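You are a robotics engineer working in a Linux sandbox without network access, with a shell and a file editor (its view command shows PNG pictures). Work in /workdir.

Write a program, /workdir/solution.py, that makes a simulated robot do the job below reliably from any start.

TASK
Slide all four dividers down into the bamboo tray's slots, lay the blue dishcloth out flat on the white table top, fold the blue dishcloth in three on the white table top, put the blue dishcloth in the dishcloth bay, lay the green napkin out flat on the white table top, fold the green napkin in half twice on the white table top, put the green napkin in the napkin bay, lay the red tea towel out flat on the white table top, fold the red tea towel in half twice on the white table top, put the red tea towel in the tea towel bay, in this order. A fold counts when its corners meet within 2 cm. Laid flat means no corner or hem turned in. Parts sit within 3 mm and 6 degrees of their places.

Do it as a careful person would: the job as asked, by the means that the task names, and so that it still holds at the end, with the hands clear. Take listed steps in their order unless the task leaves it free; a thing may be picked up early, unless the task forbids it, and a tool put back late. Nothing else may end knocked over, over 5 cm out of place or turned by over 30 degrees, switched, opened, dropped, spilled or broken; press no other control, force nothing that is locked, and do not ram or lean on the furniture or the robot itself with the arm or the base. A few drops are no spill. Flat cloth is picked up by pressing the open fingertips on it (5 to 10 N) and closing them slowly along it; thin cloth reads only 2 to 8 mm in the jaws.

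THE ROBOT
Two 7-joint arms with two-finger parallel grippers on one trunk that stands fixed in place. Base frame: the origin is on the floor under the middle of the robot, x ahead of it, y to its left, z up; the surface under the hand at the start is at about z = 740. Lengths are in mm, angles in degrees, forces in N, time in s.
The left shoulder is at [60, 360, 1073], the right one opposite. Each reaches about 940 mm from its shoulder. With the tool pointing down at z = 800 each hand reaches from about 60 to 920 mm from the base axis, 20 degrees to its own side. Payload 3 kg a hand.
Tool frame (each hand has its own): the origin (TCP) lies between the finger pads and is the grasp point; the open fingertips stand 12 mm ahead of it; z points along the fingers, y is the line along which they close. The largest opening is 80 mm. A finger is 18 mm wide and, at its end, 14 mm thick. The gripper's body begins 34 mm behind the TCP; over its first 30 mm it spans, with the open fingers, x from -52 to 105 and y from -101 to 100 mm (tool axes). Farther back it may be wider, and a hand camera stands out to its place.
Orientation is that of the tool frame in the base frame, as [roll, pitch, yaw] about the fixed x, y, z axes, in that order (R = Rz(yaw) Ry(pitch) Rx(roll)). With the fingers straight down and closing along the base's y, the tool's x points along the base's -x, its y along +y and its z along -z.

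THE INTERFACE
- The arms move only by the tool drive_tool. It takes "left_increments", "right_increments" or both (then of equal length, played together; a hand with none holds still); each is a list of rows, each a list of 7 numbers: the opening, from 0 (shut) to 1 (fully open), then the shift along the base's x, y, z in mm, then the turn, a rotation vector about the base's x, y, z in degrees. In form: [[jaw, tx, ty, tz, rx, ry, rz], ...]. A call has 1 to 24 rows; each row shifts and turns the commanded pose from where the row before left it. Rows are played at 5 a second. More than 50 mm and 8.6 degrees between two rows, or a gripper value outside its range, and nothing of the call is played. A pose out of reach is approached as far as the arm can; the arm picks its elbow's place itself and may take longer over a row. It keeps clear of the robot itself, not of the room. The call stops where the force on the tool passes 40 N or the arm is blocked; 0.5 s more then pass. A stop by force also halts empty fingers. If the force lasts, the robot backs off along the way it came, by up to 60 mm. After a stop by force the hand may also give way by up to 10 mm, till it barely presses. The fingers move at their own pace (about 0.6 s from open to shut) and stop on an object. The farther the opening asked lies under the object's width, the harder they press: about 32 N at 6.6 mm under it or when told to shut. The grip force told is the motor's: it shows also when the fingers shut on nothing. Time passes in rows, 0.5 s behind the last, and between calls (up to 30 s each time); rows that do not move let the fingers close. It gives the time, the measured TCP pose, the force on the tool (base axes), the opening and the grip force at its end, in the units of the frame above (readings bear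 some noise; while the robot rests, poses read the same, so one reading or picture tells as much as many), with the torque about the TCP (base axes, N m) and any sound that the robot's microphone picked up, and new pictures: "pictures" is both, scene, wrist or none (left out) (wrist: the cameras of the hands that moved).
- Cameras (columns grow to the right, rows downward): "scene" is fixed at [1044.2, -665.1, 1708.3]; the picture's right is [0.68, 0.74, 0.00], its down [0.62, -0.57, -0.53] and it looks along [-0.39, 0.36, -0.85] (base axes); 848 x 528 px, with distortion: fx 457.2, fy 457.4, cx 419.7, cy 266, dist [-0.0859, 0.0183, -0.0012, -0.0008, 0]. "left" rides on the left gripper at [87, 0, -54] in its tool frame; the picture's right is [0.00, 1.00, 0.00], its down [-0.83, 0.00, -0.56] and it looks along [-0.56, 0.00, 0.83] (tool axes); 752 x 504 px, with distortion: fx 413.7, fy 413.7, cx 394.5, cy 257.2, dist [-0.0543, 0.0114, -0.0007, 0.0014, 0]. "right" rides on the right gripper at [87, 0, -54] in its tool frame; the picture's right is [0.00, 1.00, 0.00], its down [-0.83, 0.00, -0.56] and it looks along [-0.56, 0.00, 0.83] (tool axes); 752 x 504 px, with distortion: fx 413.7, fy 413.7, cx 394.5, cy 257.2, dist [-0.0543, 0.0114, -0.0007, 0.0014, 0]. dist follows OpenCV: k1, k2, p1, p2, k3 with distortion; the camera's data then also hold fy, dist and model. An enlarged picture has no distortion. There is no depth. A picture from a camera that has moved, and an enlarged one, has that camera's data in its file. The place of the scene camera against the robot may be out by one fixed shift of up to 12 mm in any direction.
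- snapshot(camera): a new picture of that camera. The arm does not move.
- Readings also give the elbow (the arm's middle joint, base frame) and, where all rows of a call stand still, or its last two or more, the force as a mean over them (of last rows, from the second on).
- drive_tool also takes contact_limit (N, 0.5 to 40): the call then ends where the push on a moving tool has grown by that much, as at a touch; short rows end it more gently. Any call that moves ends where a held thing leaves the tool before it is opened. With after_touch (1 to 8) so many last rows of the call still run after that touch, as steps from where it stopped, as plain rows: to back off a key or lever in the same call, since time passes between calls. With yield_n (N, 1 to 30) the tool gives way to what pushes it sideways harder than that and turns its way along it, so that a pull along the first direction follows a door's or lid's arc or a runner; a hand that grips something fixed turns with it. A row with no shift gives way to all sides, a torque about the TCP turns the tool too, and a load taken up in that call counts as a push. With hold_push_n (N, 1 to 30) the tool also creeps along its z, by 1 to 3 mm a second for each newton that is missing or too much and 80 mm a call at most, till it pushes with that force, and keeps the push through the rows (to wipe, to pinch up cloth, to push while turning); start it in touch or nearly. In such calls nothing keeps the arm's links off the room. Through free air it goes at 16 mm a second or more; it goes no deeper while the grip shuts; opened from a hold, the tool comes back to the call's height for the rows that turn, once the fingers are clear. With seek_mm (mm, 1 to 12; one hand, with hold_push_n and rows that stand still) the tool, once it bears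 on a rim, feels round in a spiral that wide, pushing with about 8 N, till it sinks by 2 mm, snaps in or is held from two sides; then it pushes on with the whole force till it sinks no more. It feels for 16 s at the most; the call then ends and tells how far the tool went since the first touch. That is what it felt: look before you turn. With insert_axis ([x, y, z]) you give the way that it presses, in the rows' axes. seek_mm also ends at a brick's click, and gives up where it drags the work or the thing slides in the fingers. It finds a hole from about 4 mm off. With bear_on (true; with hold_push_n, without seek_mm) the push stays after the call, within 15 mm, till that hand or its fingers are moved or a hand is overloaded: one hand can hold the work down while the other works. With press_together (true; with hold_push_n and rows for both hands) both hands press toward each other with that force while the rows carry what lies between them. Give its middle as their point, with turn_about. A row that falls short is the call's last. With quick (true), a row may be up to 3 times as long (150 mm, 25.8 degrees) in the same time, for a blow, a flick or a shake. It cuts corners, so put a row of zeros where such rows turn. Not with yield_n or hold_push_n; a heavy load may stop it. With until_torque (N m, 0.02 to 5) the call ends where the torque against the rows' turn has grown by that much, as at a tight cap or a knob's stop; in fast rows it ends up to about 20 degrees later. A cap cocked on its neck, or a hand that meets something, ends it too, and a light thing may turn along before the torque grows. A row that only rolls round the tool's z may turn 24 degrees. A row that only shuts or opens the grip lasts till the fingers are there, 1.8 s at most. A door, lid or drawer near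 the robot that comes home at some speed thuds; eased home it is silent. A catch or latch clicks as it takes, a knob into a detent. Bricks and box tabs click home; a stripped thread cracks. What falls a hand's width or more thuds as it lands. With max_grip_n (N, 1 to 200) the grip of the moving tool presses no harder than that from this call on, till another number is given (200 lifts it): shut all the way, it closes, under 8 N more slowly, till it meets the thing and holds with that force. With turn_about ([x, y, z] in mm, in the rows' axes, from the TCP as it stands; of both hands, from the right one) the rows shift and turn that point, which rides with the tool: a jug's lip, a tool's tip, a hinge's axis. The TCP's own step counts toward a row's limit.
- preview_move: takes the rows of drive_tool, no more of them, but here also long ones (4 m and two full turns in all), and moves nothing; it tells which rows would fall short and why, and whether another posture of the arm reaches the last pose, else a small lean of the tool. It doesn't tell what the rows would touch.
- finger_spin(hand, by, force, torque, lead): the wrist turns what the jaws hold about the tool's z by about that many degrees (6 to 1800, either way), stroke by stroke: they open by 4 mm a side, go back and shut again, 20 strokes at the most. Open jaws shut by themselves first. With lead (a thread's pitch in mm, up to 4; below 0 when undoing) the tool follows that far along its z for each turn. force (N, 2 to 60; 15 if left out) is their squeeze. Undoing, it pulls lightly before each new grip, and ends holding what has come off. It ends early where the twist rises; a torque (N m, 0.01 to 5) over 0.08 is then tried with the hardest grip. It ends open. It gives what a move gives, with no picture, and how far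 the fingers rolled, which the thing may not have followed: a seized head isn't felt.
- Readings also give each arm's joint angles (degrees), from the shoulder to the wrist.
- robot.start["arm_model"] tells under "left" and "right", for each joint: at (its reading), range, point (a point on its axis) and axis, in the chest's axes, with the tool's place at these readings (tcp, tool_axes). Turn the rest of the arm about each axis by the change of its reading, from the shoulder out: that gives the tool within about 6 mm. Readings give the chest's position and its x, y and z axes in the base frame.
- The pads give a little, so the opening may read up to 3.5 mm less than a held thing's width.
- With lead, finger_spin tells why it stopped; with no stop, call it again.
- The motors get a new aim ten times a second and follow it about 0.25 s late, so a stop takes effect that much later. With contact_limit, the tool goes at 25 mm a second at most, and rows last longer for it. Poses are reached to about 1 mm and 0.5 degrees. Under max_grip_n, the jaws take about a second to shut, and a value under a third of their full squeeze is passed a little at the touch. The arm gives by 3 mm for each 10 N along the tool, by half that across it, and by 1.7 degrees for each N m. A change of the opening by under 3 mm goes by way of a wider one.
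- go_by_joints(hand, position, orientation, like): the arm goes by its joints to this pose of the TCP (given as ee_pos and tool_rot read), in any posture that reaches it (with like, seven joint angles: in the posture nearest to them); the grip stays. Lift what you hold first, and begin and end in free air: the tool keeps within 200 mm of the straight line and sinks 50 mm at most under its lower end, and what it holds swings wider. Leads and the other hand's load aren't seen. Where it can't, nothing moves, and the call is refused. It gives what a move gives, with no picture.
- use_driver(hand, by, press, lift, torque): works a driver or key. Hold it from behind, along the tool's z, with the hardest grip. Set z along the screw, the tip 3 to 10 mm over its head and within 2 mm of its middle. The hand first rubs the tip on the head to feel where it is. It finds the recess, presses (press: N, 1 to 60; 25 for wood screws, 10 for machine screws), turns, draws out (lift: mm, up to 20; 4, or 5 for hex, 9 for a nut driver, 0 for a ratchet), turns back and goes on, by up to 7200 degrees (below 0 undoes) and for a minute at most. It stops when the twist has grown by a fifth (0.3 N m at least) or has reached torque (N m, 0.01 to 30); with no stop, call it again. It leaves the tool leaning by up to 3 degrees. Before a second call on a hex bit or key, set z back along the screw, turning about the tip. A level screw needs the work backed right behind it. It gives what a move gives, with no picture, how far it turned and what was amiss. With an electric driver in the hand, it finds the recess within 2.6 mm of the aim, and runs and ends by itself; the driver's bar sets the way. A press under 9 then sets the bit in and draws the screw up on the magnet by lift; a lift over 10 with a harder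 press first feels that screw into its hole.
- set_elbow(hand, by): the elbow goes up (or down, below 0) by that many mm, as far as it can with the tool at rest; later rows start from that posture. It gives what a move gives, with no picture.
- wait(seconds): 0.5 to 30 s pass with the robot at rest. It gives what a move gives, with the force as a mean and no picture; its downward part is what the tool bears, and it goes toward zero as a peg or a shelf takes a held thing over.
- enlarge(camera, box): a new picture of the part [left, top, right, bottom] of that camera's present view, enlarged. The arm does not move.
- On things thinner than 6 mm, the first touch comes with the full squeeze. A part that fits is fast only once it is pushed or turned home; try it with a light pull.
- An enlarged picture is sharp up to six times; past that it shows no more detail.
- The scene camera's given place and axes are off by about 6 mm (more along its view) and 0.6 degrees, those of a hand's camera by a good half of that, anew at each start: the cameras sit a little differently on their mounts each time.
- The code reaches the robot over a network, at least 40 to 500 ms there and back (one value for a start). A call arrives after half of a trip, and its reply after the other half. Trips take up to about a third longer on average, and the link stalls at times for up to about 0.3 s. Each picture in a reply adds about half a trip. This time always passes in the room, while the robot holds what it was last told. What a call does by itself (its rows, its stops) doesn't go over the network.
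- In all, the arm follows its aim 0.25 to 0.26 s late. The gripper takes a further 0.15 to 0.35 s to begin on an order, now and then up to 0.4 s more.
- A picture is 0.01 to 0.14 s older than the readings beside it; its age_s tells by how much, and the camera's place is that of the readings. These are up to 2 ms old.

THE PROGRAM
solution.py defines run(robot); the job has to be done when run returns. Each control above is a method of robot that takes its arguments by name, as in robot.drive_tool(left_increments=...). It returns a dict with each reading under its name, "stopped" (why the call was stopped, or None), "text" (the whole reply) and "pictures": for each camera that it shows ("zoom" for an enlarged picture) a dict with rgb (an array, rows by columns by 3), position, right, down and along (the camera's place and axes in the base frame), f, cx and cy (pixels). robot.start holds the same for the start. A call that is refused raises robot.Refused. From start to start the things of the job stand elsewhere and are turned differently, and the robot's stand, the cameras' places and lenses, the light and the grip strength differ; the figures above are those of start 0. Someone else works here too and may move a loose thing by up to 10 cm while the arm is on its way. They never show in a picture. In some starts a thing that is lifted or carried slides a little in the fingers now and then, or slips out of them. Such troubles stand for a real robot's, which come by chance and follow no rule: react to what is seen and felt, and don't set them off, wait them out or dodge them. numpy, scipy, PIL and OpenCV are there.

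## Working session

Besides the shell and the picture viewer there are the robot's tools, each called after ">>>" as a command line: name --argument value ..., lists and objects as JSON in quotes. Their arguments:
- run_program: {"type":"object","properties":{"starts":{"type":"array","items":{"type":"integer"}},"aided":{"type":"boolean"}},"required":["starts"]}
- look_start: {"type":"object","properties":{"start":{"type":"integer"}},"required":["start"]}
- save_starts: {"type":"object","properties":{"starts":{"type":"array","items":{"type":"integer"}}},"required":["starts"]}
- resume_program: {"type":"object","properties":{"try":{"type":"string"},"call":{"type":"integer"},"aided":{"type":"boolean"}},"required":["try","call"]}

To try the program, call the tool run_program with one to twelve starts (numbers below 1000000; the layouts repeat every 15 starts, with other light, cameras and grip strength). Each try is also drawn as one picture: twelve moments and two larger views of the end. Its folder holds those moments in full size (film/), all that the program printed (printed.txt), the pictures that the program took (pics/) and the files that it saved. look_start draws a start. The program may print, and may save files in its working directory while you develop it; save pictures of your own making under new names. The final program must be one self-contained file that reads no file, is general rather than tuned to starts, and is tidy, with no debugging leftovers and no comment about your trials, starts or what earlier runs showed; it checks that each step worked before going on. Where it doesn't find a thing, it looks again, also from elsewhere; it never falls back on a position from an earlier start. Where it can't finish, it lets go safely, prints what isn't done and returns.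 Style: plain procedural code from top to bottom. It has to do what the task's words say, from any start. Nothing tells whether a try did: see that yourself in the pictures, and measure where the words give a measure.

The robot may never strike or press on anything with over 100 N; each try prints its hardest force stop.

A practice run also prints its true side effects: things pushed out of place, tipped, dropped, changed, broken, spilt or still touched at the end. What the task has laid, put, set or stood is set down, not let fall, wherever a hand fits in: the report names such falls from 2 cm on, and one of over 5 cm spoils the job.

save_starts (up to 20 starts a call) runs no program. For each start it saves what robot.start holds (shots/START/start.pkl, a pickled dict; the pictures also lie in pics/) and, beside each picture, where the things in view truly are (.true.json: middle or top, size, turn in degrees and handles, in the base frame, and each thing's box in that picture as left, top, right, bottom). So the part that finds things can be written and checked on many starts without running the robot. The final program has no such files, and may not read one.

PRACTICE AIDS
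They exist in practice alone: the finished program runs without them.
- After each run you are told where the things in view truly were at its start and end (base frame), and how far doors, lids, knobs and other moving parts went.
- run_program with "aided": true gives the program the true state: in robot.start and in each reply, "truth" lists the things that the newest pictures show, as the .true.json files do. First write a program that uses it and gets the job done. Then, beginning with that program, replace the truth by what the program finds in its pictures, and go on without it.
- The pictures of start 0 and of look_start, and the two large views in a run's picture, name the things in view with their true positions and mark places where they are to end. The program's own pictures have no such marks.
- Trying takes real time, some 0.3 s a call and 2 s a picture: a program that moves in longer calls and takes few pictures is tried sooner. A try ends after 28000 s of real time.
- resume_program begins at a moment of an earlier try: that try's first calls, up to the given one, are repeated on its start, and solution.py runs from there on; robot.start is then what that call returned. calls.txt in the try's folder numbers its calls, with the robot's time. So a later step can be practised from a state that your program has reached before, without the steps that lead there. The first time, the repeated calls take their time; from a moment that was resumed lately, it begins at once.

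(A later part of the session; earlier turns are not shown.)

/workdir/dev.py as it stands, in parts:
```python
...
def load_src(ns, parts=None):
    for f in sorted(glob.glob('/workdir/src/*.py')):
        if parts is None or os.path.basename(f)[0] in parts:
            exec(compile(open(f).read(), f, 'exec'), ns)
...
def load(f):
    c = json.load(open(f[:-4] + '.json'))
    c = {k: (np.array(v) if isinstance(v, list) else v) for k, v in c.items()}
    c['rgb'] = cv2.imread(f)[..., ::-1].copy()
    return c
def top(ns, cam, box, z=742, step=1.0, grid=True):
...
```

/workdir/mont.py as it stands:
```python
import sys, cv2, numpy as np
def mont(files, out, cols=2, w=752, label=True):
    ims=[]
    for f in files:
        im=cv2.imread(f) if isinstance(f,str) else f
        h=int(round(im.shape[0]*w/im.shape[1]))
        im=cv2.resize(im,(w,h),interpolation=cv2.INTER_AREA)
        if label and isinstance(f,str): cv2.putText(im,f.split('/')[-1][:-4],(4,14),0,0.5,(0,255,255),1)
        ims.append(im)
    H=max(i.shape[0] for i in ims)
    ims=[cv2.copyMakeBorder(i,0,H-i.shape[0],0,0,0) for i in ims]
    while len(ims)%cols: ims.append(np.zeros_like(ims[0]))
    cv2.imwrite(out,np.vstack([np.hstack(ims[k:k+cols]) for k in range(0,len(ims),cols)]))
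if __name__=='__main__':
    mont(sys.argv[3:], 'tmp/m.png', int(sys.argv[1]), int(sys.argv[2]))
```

```bash
cd /workdir && for s in 120 122 124 126; do echo == $s; grep -B1 -A5 "'left': \[56" runs/033_start$s/notes.txt | grep -v "File\|Trace" | cut -c1-220; done; awk '$1>=83 && $1<=89' runs/033_start122/calls.log | cut -c1-520; python3 mont.py 4 400 $(for s in 120 122 124 126; do ls runs/033_start$s/z*.png | tail -2; done)
```

```text
== 120
[132 352] unwind right [-25.9, 4.4, 60.7, 127.8, -49.7, 29.4, -106.7]
[137 370] pinch {'left': [56, 756.0, 3.0], 'right': [56, 755.7, 7.6]}
[138 372] across [2.5, 2.3] [ 4.3 -1.8  0. ] [-0.5  2.7  0. ] [[-0.1, 0.5, 0.2], [-0.1, -0.3, -0.9]]
[140 376] watch lifted 2 [2.5, 2.3]
[141 380] down [[3.2, [-0.7, 0.1, 0.2]], [2.3, [-7.1, 1.3, 2.0]]]
[142 380] watch down 3 [3.2, 2.3]
== 122
[77 185] shot 6 flat > folded once area 32194 at [663.3 -28. ] [257.5 125.8 253.3 126.6] [4.2 6.2]
[82 199] pinch {'left': [56, 755.9, 2.4], 'right': [56, 755.7, 7.2]}
[83 200] across [2.3, 3.2] [ 2.6 -2.5  0. ] [-0.1  3.8  0. ] [[0.2, 0.5, -0.7], [0.4, 0.3, 0.6]]
[85 204] watch lifted 2 [2.3, 3.2]
[86 208] down [[2.3, [0.3, -0.1, 0.0]], [2.2, [-1.9, -0.4, 8.0]]]
[87 208] watch down 3 [2.3, 2.2]
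== 124
[137 337] shot 11 flat > folded once area 31172 at [663.5  70.7] [259.6 127.1 252.6 123.2] [14.5 11.3]
[142 349] pinch {'left': [56, 756.4, 2.3], 'right': [56, 755.9, 10.7]}
[143 350] across [2.3, 10.6] [ 4.4 -4.6  0. ] [-0.5  1.8  0. ] [[0.3, 0.0, 0.4], [-0.1, 0.2, -0.4]]
[144 353] short [137. 122. 110. 101.  98.  85.  71.  56.  42.  28.  14.   5.  15.] 3
[146 354] watch lifted 2 [2.2, 10.3]
[147 360] down [[1.7, [-4.7, 0.2, 9.3]], [2.4, [1.7, -0.8, 3.4]]]
[148 360] watch down 3 [1.7, 2.4]
== 126
[225 627] shot 17 flat > folded once area 31408 at [669.   64.9] [127.3 254.3 123.5 248.1] [6.8 7.8]
[230 644] pinch {'left': [56, 756.2, 7.9], 'right': [56, 755.8, 2.5]}
[231 645] across [2.8, 2.2] [ 3.3 -4.   0. ] [0.9 5.4 0. ] [[1.1, -0.9, -0.1], [-1.6, 1.4, 0.0]]
[233 649] watch lifted 2 [2.8, 2.2]
[234 656] down [[2.2, [-8.5, 0.1, 7.4]], [2.2, [-0.2, 1.4, 0.3]]]
[235 656] watch down 3 [2.2, 2.2]
83 real 641 sim 200.1 drive_tool rows 1 {} | l [633.7, 6.7, 760.0] [179.7, 19.5, 130.7] f [0.2, 0.5, -0.7] w 2.3 j [22, 46, 10, 109, 0, 7, -22] | r [685.1, -52.7, 761.1] [-179.7, 13.5, -49.4] f [0.4, 0.3, 0.6] w 3.2 j [8, 55, 20, 85, -5, 46, -107] || stops so far: 2, the hardest at 40 N
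84 real 663 sim 203.5 drive_tool rows 14 {} | l [580.4, -11.9, 880.5] [-179.9, 16.0, 90.2] f [0.8, 1.5, 0.4] w 2.3 j [5, 31, 30, 114, -2, 30, -58] | r [580.9, -87.4, 879.4] [179.9, 15.5, -89.7] f [-0.6, -1.8, 0.1] w 3.2 j [4, 22, 22, 124, 12, 30, -77] || stops so far: 2, the hardest at 40 N
85 real 666 sim None enlarge rows 0 {'camera': 'scene', 'box': [436, 216, 596, 315]}
86 real 695 sim 208.0 drive_tool rows 24 {} | l [465.9, -14.0, 756.2] [-178.7, 16.1, 90.0] f [0.3, -0.1, 0.0] w 2.3 j [10, 38, 27, 130, -14, 8, -46] | r [465.9, -88.9, 757.1] [176.9, 16.1, -91.2] f [-1.9, -0.4, 8.0] w 2.2 j [20, 29, 15, 137, 44, 12, -99] || stops so far: 3, the hardest at 55 N / stopped in row 19 (right hand): the force on the tool passed its limit at 55 N (the readings are from after the stop) (hand on the 
87 real 698 sim None enlarge rows 0 {'camera': 'scene', 'box': [438, 204, 578, 291]}
88 real 716 sim 211.0 drive_tool rows 11 {} | l [521.0, -14.4, 759.9] [-178.4, 16.1, 89.8] f [0.5, -0.2, 0.3] w 56.6 j [6, 42, 28, 120, -14, 15, -50] | r [521.7, -90.1, 761.6] [176.9, 16.1, -91.0] f [-0.6, 0.5, 0.0] w 55.8 j [21, 32, 9, 129, 36, 18, -96] || stops so far: 3, the hardest at 55 N
89 real 723 sim 212.1 drive_tool rows 3 {} | l [522.1, -13.4, 848.6] [-178.5, 16.0, 89.8] f [0.3, -0.2, -0.4] w 56.6 j [-1, 31, 37, 124, -9, 24, -52] | r [520.9, -90.1, 849.5] [176.9, 16.0, -91.1] f [0.7, -0.9, 0.2] w 55.8 j [23, 18, 6, 132, 31, 27, -88] || stops so far: 3, the hardest at 55 N
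```

View /workdir/tmp/m.png

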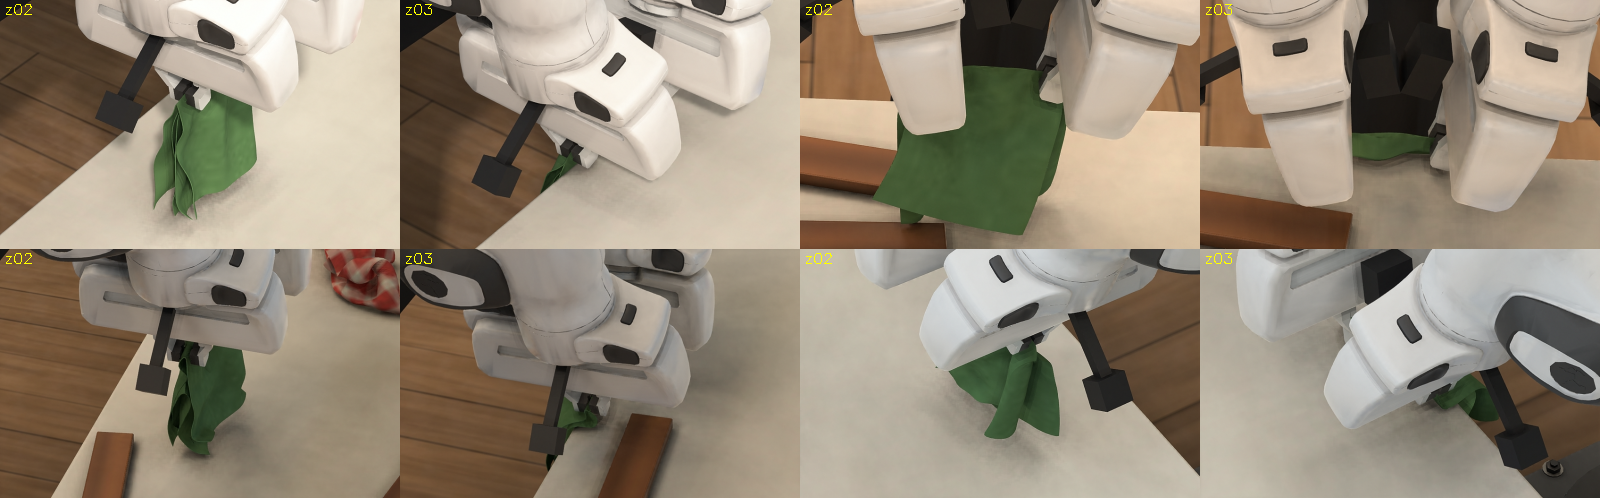

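```bash
cd /workdir && grep -h "shot .* wipe" runs/033_*/notes.txt | cut -c1-150; awk '$1==86' runs/033_start122/calls.log | cut -c330-800; f=""; for p in 120:07 120:08 122:04 122:05 124:07 124:08 126:13 126:14 128:08 128:09 128:11 128:12 128:24 130:20 130:21 131:13; do s=${p%:*}; n=${p#*:}; f="$f $(ls runs/033_start$s/[rf]$n.png)"; done; python3 mont.py 4 400 $f
```

```text
[82 235] shot 7 wipe 0.97 area 60587 at [612.4 -59.5] [248.4 245.6 255.4 250. ] [30.3 43.2]
[57 144] shot 4 wipe 0.96 area 59983 at [610.2 -18.5] [240.9 246.1 252.8 241.6] [5.1 5.7]
[97 248] shot 7 wipe 1.00 area 62688 at [611.7  47. ] [248.9 248.2 254.6 251.3] [6.4 9.6]
[192 570] shot 14 wipe 0.99 area 95551 at [609.4  42.6] [257.4 360.3 266.2 371. ] [ 8.7 11.8]
[200 588] shot 15 wipe 0.93 area 89503 at [651.2 -19.1] [245.2 359.6 253.7 360.9] [12.1 15.9]
[183 521] shot 13 wipe 0.98 area 61234 at [618.2  14. ] [253.1 245.8 246.1 245.8] [6.1 9.5]
[107 275] shot 8 wipe 0.95 area 59417 at [620.4 -69.1] [252.1 227.1 255.3 255.6] [29.  38.3]
[135 344] shot 11 wipe 1.00 area 62203 at [618.7 -53.4] [247.  252.9 253.8 244. ] [ 7.4 11.8]
[143 361] shot 12 wipe 0.93 area 58434 at [634.  -38.4] [243.1 244.4 231.6 244.5] [8.5 2.1]
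[254 634] shot 24 wipe 0.99 area 61766 at [618.4 -78.5] [251.2 249.2 251.2 244.1] [ 9.8 12.7]
[101 294] shot 9 wipe 0.99 area 95344 at [670.   58.6] [363.2 262.5 370.7 261.2] [18.3 26.6]
[180 507] shot 16 wipe 1.00 area 95730 at [638.6  94.8] [262.  371.5 256.6 370.1] [16.7 24.2]
[206 566] shot 19 wipe 1.04 area 99590 at [620.7  51. ] [288.3 367.4 254.8 368.6] [17.2  8. ]
[233 629] shot 22 wipe 0.97 area 93365 at [610.9  52.7] [265.7 362.9 261.6 356.3] [24.2 33.4]
[221 575] shot 20 wipe 0.97 area 60419 at [648.7  51.3] [247.5 239.1 248.7 248.7] [4.8 2.8]
[136 341] shot 13 wipe 0.94 area 58605 at [654.7  54.9] [245.  222.5 252.3 252.9] [10.6 12.2]
the force on the tool passed its limit at 55 N (the readings are from after the stop) (hand on the 
```

View /workdir/tmp/m.png

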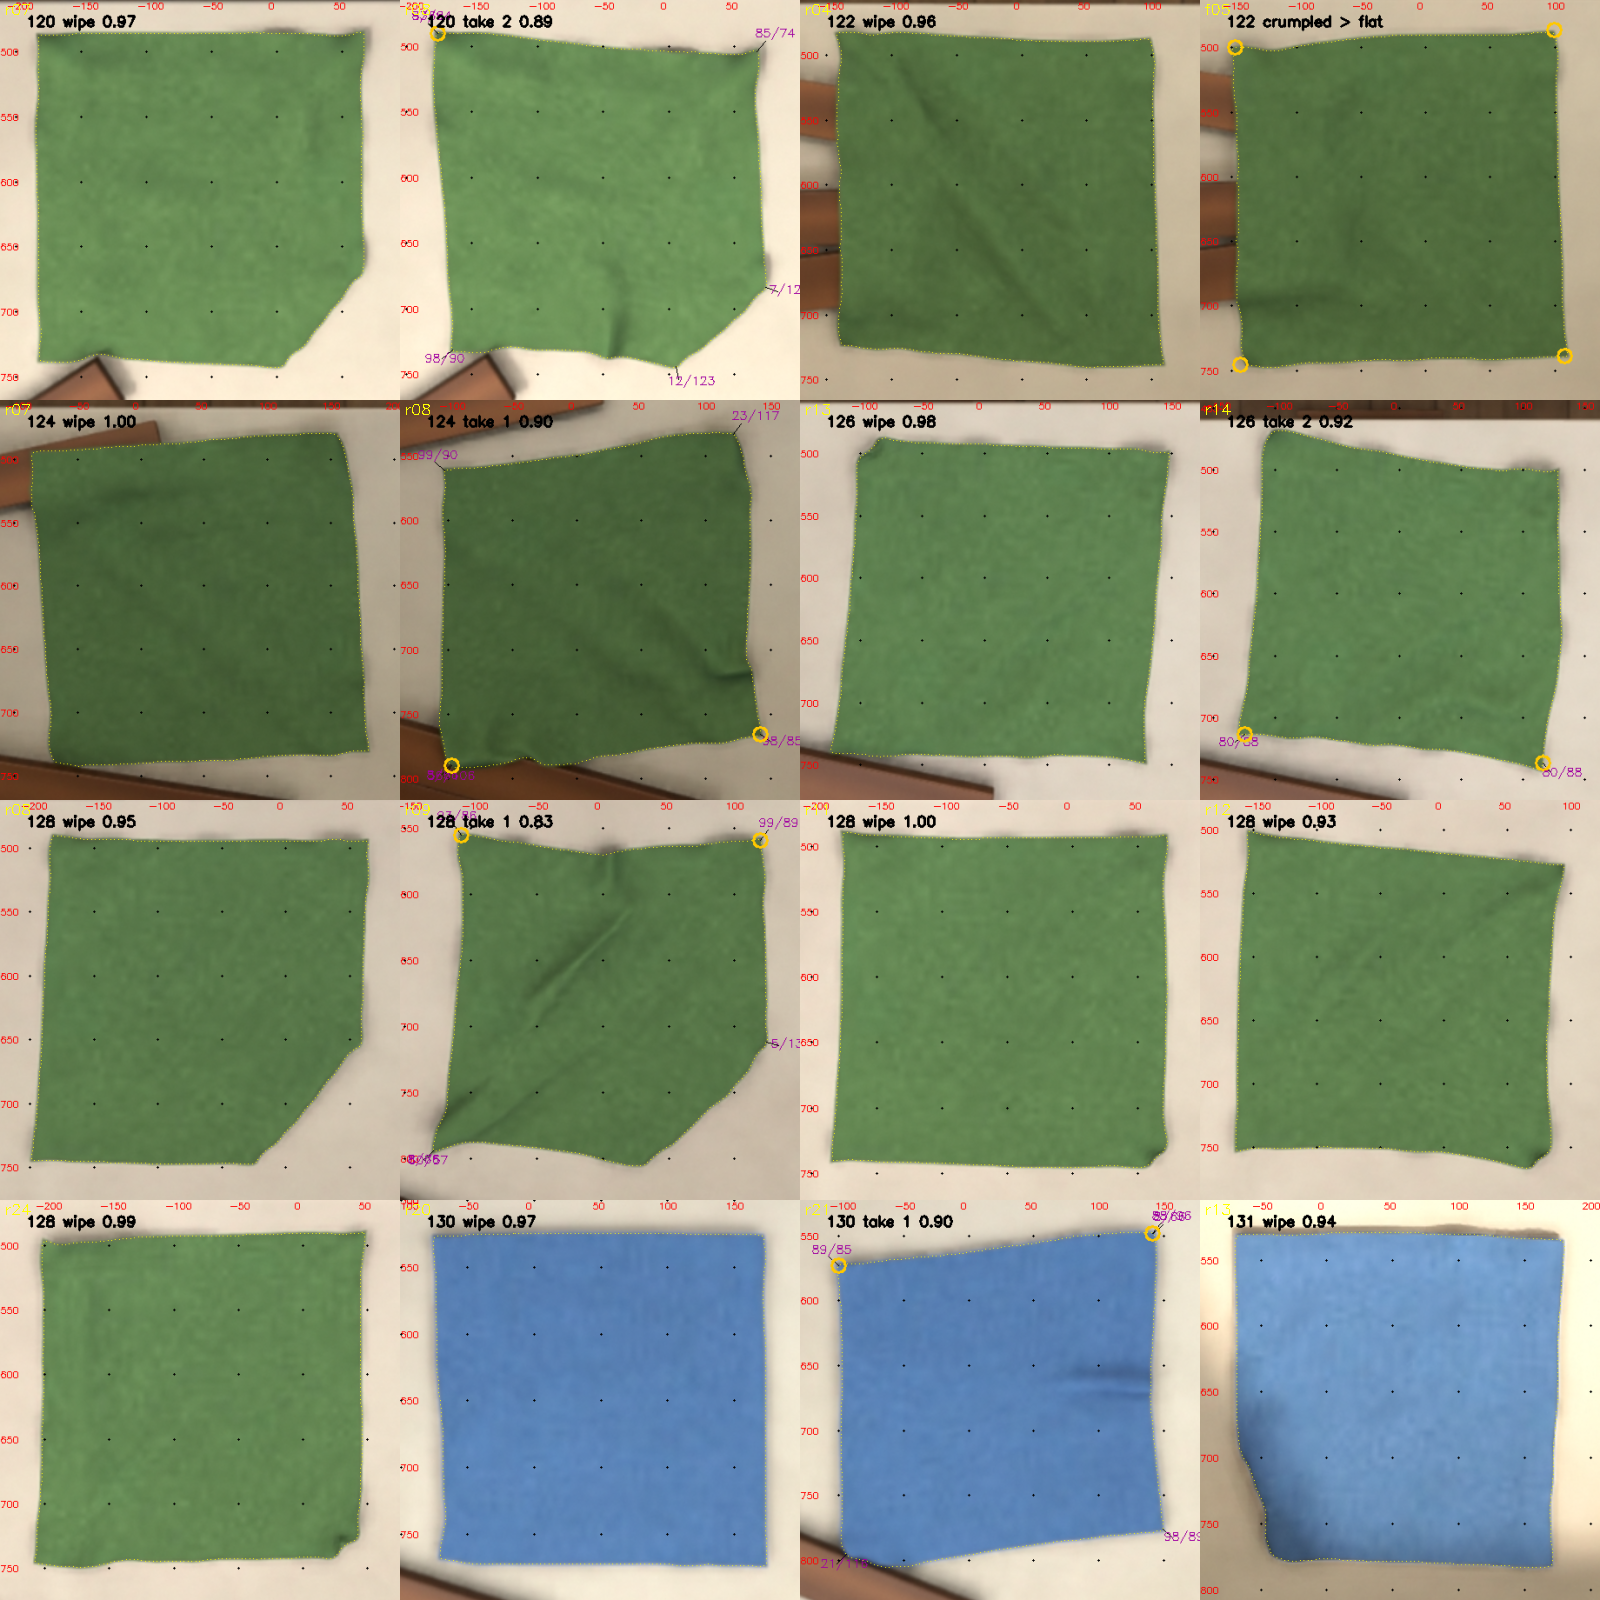

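```bash
cd /workdir && python3 mont.py 4 400 runs/033_start1{20,24,26,28}/c*w.png runs/033_start1{25,29}/c*w.png runs/033_start131/c*w.png; ls runs/033_start1{20,24,26,28}/c*w.png runs/033_start1{25,29}/c*w.png runs/033_start131/c*w.png | tr '\n' ' '; grep -h wiped runs/033_start1{24,28,30}/notes.txt
```

```text
runs/033_start120/c07w.png runs/033_start124/c07w.png runs/033_start125/c14w.png runs/033_start125/c15w.png runs/033_start126/c13w.png runs/033_start128/c08w.png runs/033_start128/c11w.png runs/033_start128/c12w.png runs/033_start128/c24w.png runs/033_start129/c09w.png runs/033_start129/c16w.png runs/033_start129/c19w.png runs/033_start129/c22w.png runs/033_start131/c13w.png [103 261] wiped right [701.3 -45.4 740. ] [756.3 -75.1 740. ] [519.5  65.7 740. ] None
[113 288] wiped left [652.6 -63.2 740. ] [758.9  62.  740. ] [ 540.5 -166.8  740. ] None
[141 357] wiped left [707.1  32.6 740. ] [752.2  77.8 740. ] [615.5 -59.7 740. ] None
[149 371] wiped left [563.   65.3 740. ] [510.8 103.9 740. ] [733.6 -59.3 740. ] None
[226 587] wiped right [736.3 -43.9 740. ] [781.9 -79.6 740. ] [542.5  96.3 740. ] None
```

View /workdir/tmp/m.png

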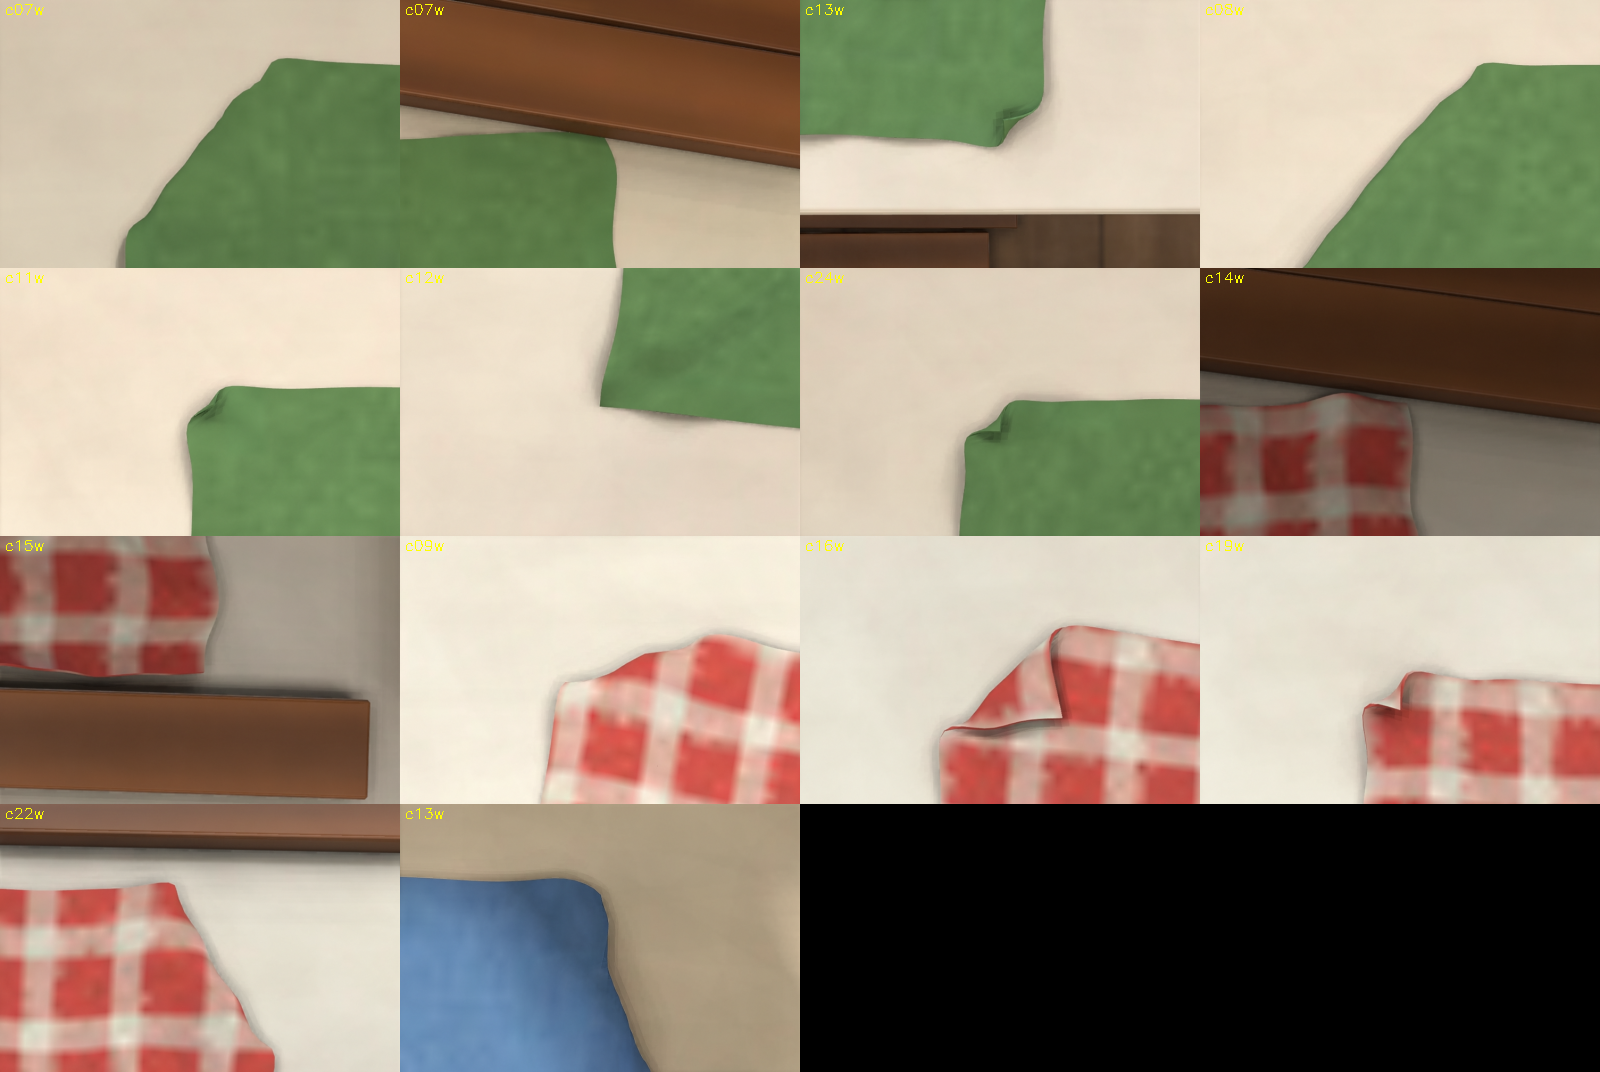

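```bash
cd /workdir && python3 mont.py 5 320 runs/033_start123/r{01,02,03,04,05,06,07,08,09,12,13,14,15}.png runs/033_start125/r{02,03,04,05,06,07,08,09,11}.png runs/033_start127/r{02,03,04,05,06,07,18,19}.png
```

```text
(no output)
```

View /workdir/tmp/m.png

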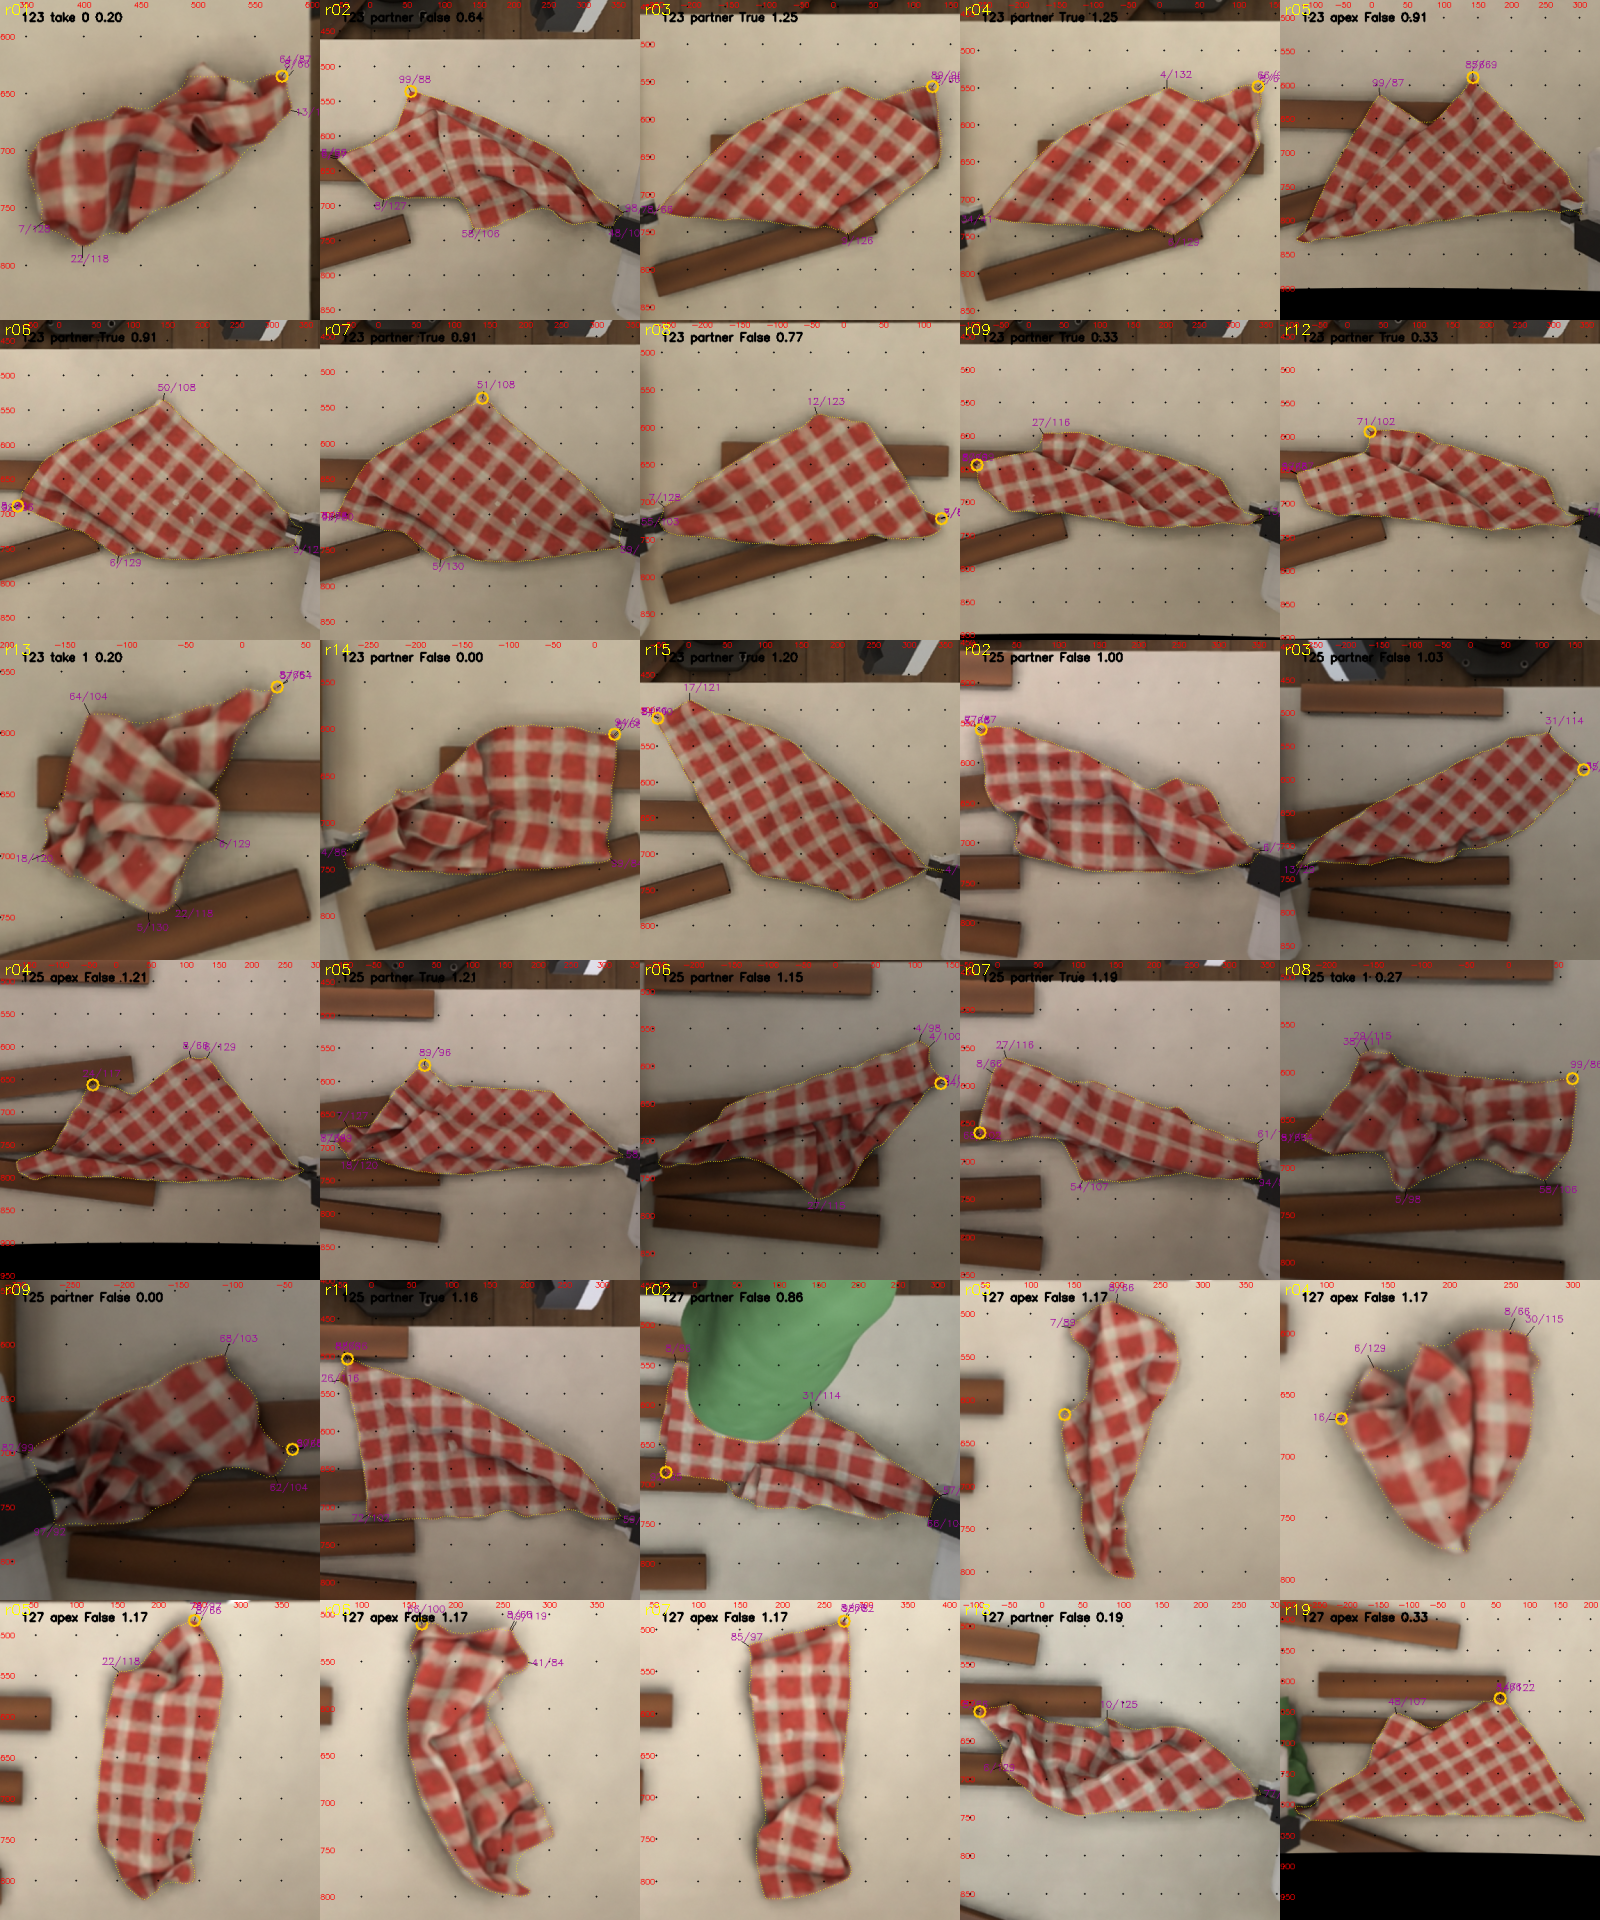

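```bash
cd /workdir && cat > tmp/vetos.py <<'E'
import sys,glob,re; sys.path.insert(0,'/workdir')
import dev,cv2,numpy as np
ns={}; dev.load_src(ns); ims=[]
lo,hi=float(sys.argv[2]),float(sys.argv[3])
for d in sorted(glob.glob('runs/%s_*'%sys.argv[1])):
    cov=[]; S=None; last=''
    for l in open(d+'/notes.txt'):
        if ' stretched ' in l: S=l.split()[4]
        if ' shot ' in l: last=' '.join(l.split()[3:5])
        if ' covered ' in l: cov.append((int(l[1:].split()[0]),float(l.split()[3]),S,last))
    # snapshots in order
    snaps=[int(l.split()[0]) for l in open(d+'/calls.log') if ' snapshot ' in l]
    files=sorted(glob.glob(d+'/pics/*_scene.png'))[1:]
    files=[f for f in files]
    for n,c,S,last in cov:
        if not lo<=c<hi or n not in snaps or snaps.index(n)>=len(files): continue
        cam=dev.load(files[snaps.index(n)])
        y=float(re.search(r'calibrated \[\s*\S+\s+(\S+)',open(d+'/notes.txt').read()).group(1))+505
        im=dev.top(ns,cam,(400,880,y-240,y+240),743,1.5,False)
        cv2.putText(im,'%s %s S%s c%.2f'%(d[-3:],last,S,c),(3,310),0,0.5,(0,0,0),2); ims.append(im)
while len(ims)%5: ims.append(ims[0]*0)
cv2.imwrite('tmp/m.png',np.vstack([np.hstack(ims[i:i+5]) for i in range(0,len(ims),5)]))
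print(len(ims))
E
ls runs/033_start123/pics | grep -v json | tr '\n' ' ' | cut -c1-900; python3 tmp/vetos.py 033 0 0.9
```

```text
000_left.png 000_right.png 000_scene.png 001_left.png 001_right.png 002_right.png 004_right.png 005_right.png 006_right.png 008_right.png 009_right.png 012_right.png 015_right.png 018_right.png 021_left.png 022_left.png 023_left.png 036_left.png 036_right.png 052_left.png 052_right.png 066_scene.png 076_left.png 076_right.png 085_left.png 085_right.png 099_left.png 099_right.png 113_scene.png 122_left.png 122_right.png 131_left.png 131_right.png 144_scene.png 153_left.png 153_right.png 165_scene.png 174_left.png 174_right.png 182_left.png 182_right.png 191_left.png 191_right.png 200_left.png 200_right.png 211_scene.png 218_left.png 218_right.png 228_left.png 228_right.png 241_left.png 241_right.png 
25
```

View /workdir/tmp/m.png

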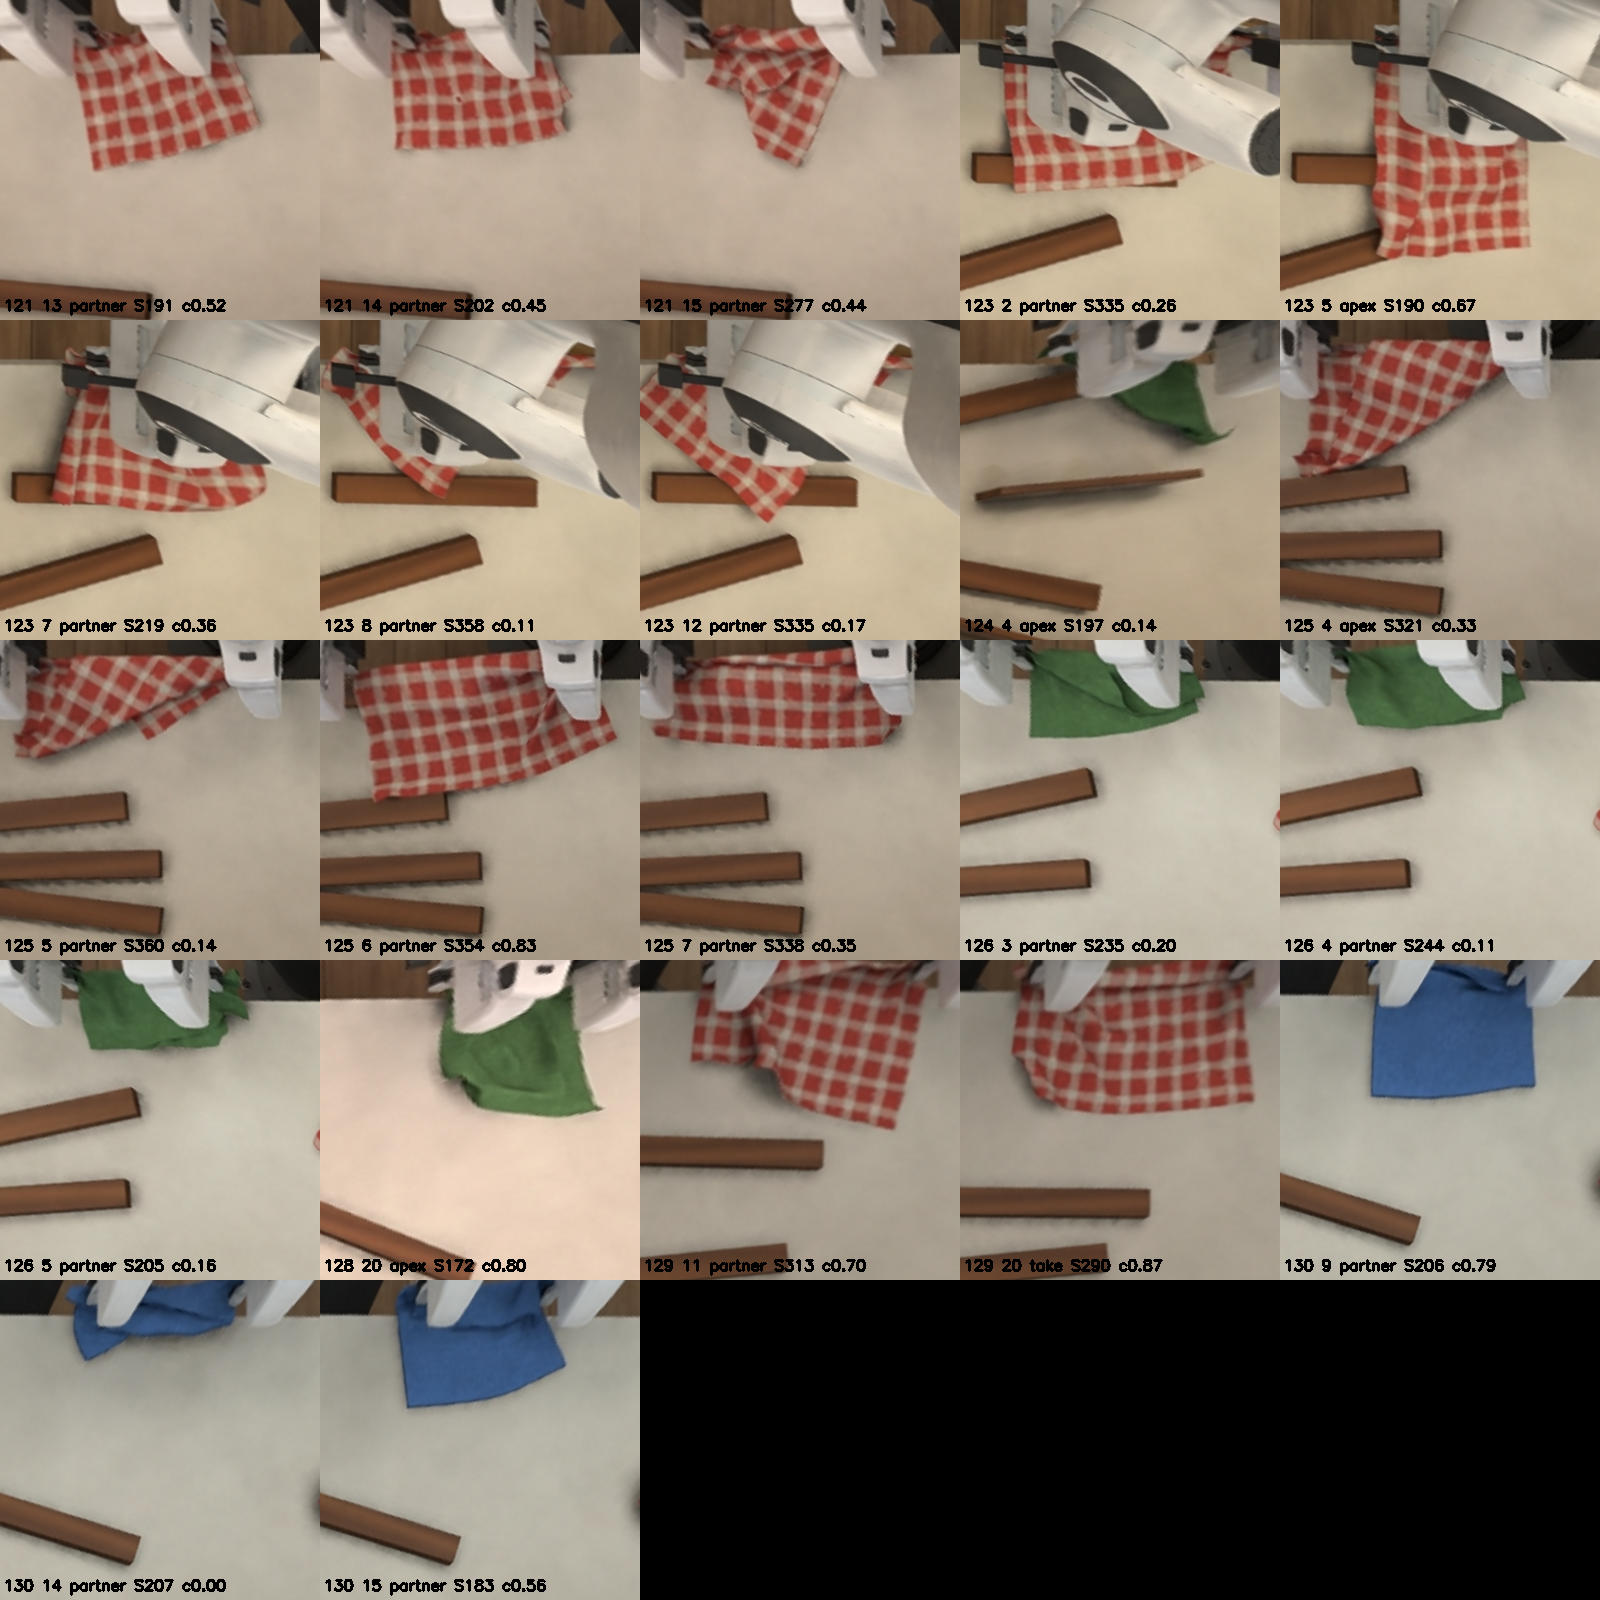

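```bash
cd /workdir && grep -h "shot .*flat > \|shot .*once > " runs/033_*/notes.txt | cut -c1-150; python3 mont.py 4 400 runs/033_start120/c12t.png runs/033_start121/c10t.png runs/033_start121/c11t.png runs/033_start121/c11o.png runs/033_start122/c06t.png runs/033_start124/c11t.png runs/033_start126/c17t.png runs/033_start127/c15t.png runs/033_start128/c16t.png runs/033_start130/c{07,12,24}t.png runs/033_start131/c{07,17,23}t.png runs/033_start121/z0{1,2,3}.png  runs/033_start128/z01.png runs/033_start130/z01.png; grep -h "across\|down" runs/033_start1{21,28,30,31}/notes.txt | grep -v watch | cut -c1-170
```

```text
[131 352] shot 12 flat > folded once area 32524 at [669.3 -36.7] [255.1 126.3 254.6 128.9] [3.7 2.5]
[116 354] shot 10 flat > folded once area 50218 at [669.5 -34.2] [131.7 378.3 135.2 374.6] [4.7 6.3]
[130 390] shot 11 folded once > folded area 25492 at [643.7 -50.3] [188.6 131.2 192.6 137.6] [2.7 4. ]
[77 185] shot 6 flat > folded once area 32194 at [663.3 -28. ] [257.5 125.8 253.3 126.6] [4.2 6.2]
[137 337] shot 11 flat > folded once area 31172 at [663.5  70.7] [259.6 127.1 252.6 123.2] [14.5 11.3]
[225 627] shot 17 flat > folded once area 31408 at [669.   64.9] [127.3 254.3 123.5 248.1] [6.8 7.8]
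[186 528] shot 15 flat > crumpled area 49355 at [648.3  17.9] [387.8 130.7 361.  137.5] [14.5 23.8]
[183 451] shot 16 flat > crumpled area 30389 at [657.9 -40. ] [273.4 124.3 253.5 111.5] [12.1 12. ]
[85 217] shot 7 flat > crumpled area 22671 at [579.9  71.1] [ 98.6 264.4  75.5 255.7] [11.  10.2]
[126 332] shot 12 flat > crumpled area 23241 at [582.6  74.5] [ 84.5 256.2  98.5 254. ] [4.8 6.1]
[257 661] shot 24 flat > folded area 21682 at [570.2  51.7] [ 82.9 259.5  87.  246.1] [10.3  8. ]
[77 196] shot 7 flat > folded area 21653 at [577.4  60.9] [ 84.3 255.4  84.7 250.8] [6.9 4.5]
[172 425] shot 17 flat > folded area 21185 at [578.   43.8] [ 84.9 253.1  81.3 252.8] [8.4 7.4]
[226 554] shot 23 flat > folded area 22163 at [580.6  59.8] [ 77.  262.3  94.4 253.5] [10.   8.7]
[109 338] across [2.4, 2.2] [-0.5 -1.3  0. ] [1.6 0.6 0. ] [[0.3, 1.2, -0.3], [0.6, 0.3, -0.4]]
[111 346] down [[2.4, [0.1, -0.4, 0.2]], [2.4, [0.3, 0.0, 1.6]]]
[122 367] across [3.1, 2.9] [ 4.  -4.2  0. ] [-0.   4.1  0. ] [[0.3, 0.2, 0.1], [-1.1, 0.3, 0.5]]
[126 382] down [[3.1, [-0.1, 0.2, -0.1]], [2.1, [0.6, -0.1, 1.2]]]
[176 436] across [1.9, 2.1] [ 3.5 -1.7  0. ] [4.1 0.2 0. ] [[-0.7, 0.1, -0.4], [-0.4, 0.6, 1.1]]
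[178 444] down [[2.0, [-0.4, -0.2, 0.5]], [2.4, [1.3, 1.3, 5.6]]]
[79 207] across [4.1, 5.6] [2.3 0.8 0. ] [-0.4  0.7  0. ] [[-0.7, 0.0, -0.4], [0.7, 0.8, 0.2]]
[80 210] down [[4.1, [-0.1, 0.2, 1.9]], [5.6, [0.6, 0.4, 1.1]]]
[121 322] across [4.1, 4.1] [1.5 1.6 0. ] [1.9 2.  0. ] [[-1.1, -1.2, 1.0], [0.2, 0.1, -0.8]]
[122 326] down [[4.1, [0.7, -0.8, -0.1]], [4.1, [0.4, 0.5, 2.6]]]
[252 651] across [4.0, 3.7] [ 2.2 -1.8  0. ] [2.1 0.7 0. ] [[-0.4, -0.1, 0.4], [-0.1, -0.5, -0.4]]
[253 654] down [[4.0, [1.0, 0.6, 0.6]], [3.7, [1.2, 0.3, 1.1]]]
[71 186] across [3.6, 4.2] [ 2.4 -0.1  0. ] [2.7 0.2 0. ] [[1.4, -0.1, 0.0], [-0.1, 0.1, -0.5]]
[72 190] down [[3.7, [0.4, 1.0, 2.7]], [4.2, [1.5, -0.4, 2.2]]]
[167 416] across [4.0, 4.1] [ 1.1 -2.   0. ] [0.7 0.3 0. ] [[0.2, 0.6, 0.2], [0.8, -0.4, 0.1]]
[168 419] down [[4.0, [-0.5, 0.0, 2.8]], [4.1, [1.8, -0.3, -0.4]]]
[221 542] across [4.0, 3.9] [-1.4 -2.1  0. ] [0.6 1.  0. ] [[0.0, 0.3, -0.7], [-0.1, 1.2, -0.6]]
[222 546] down [[4.0, [0.1, -0.5, 2.2]], [3.9, [0.8, -0.3, 1.2]]]
```

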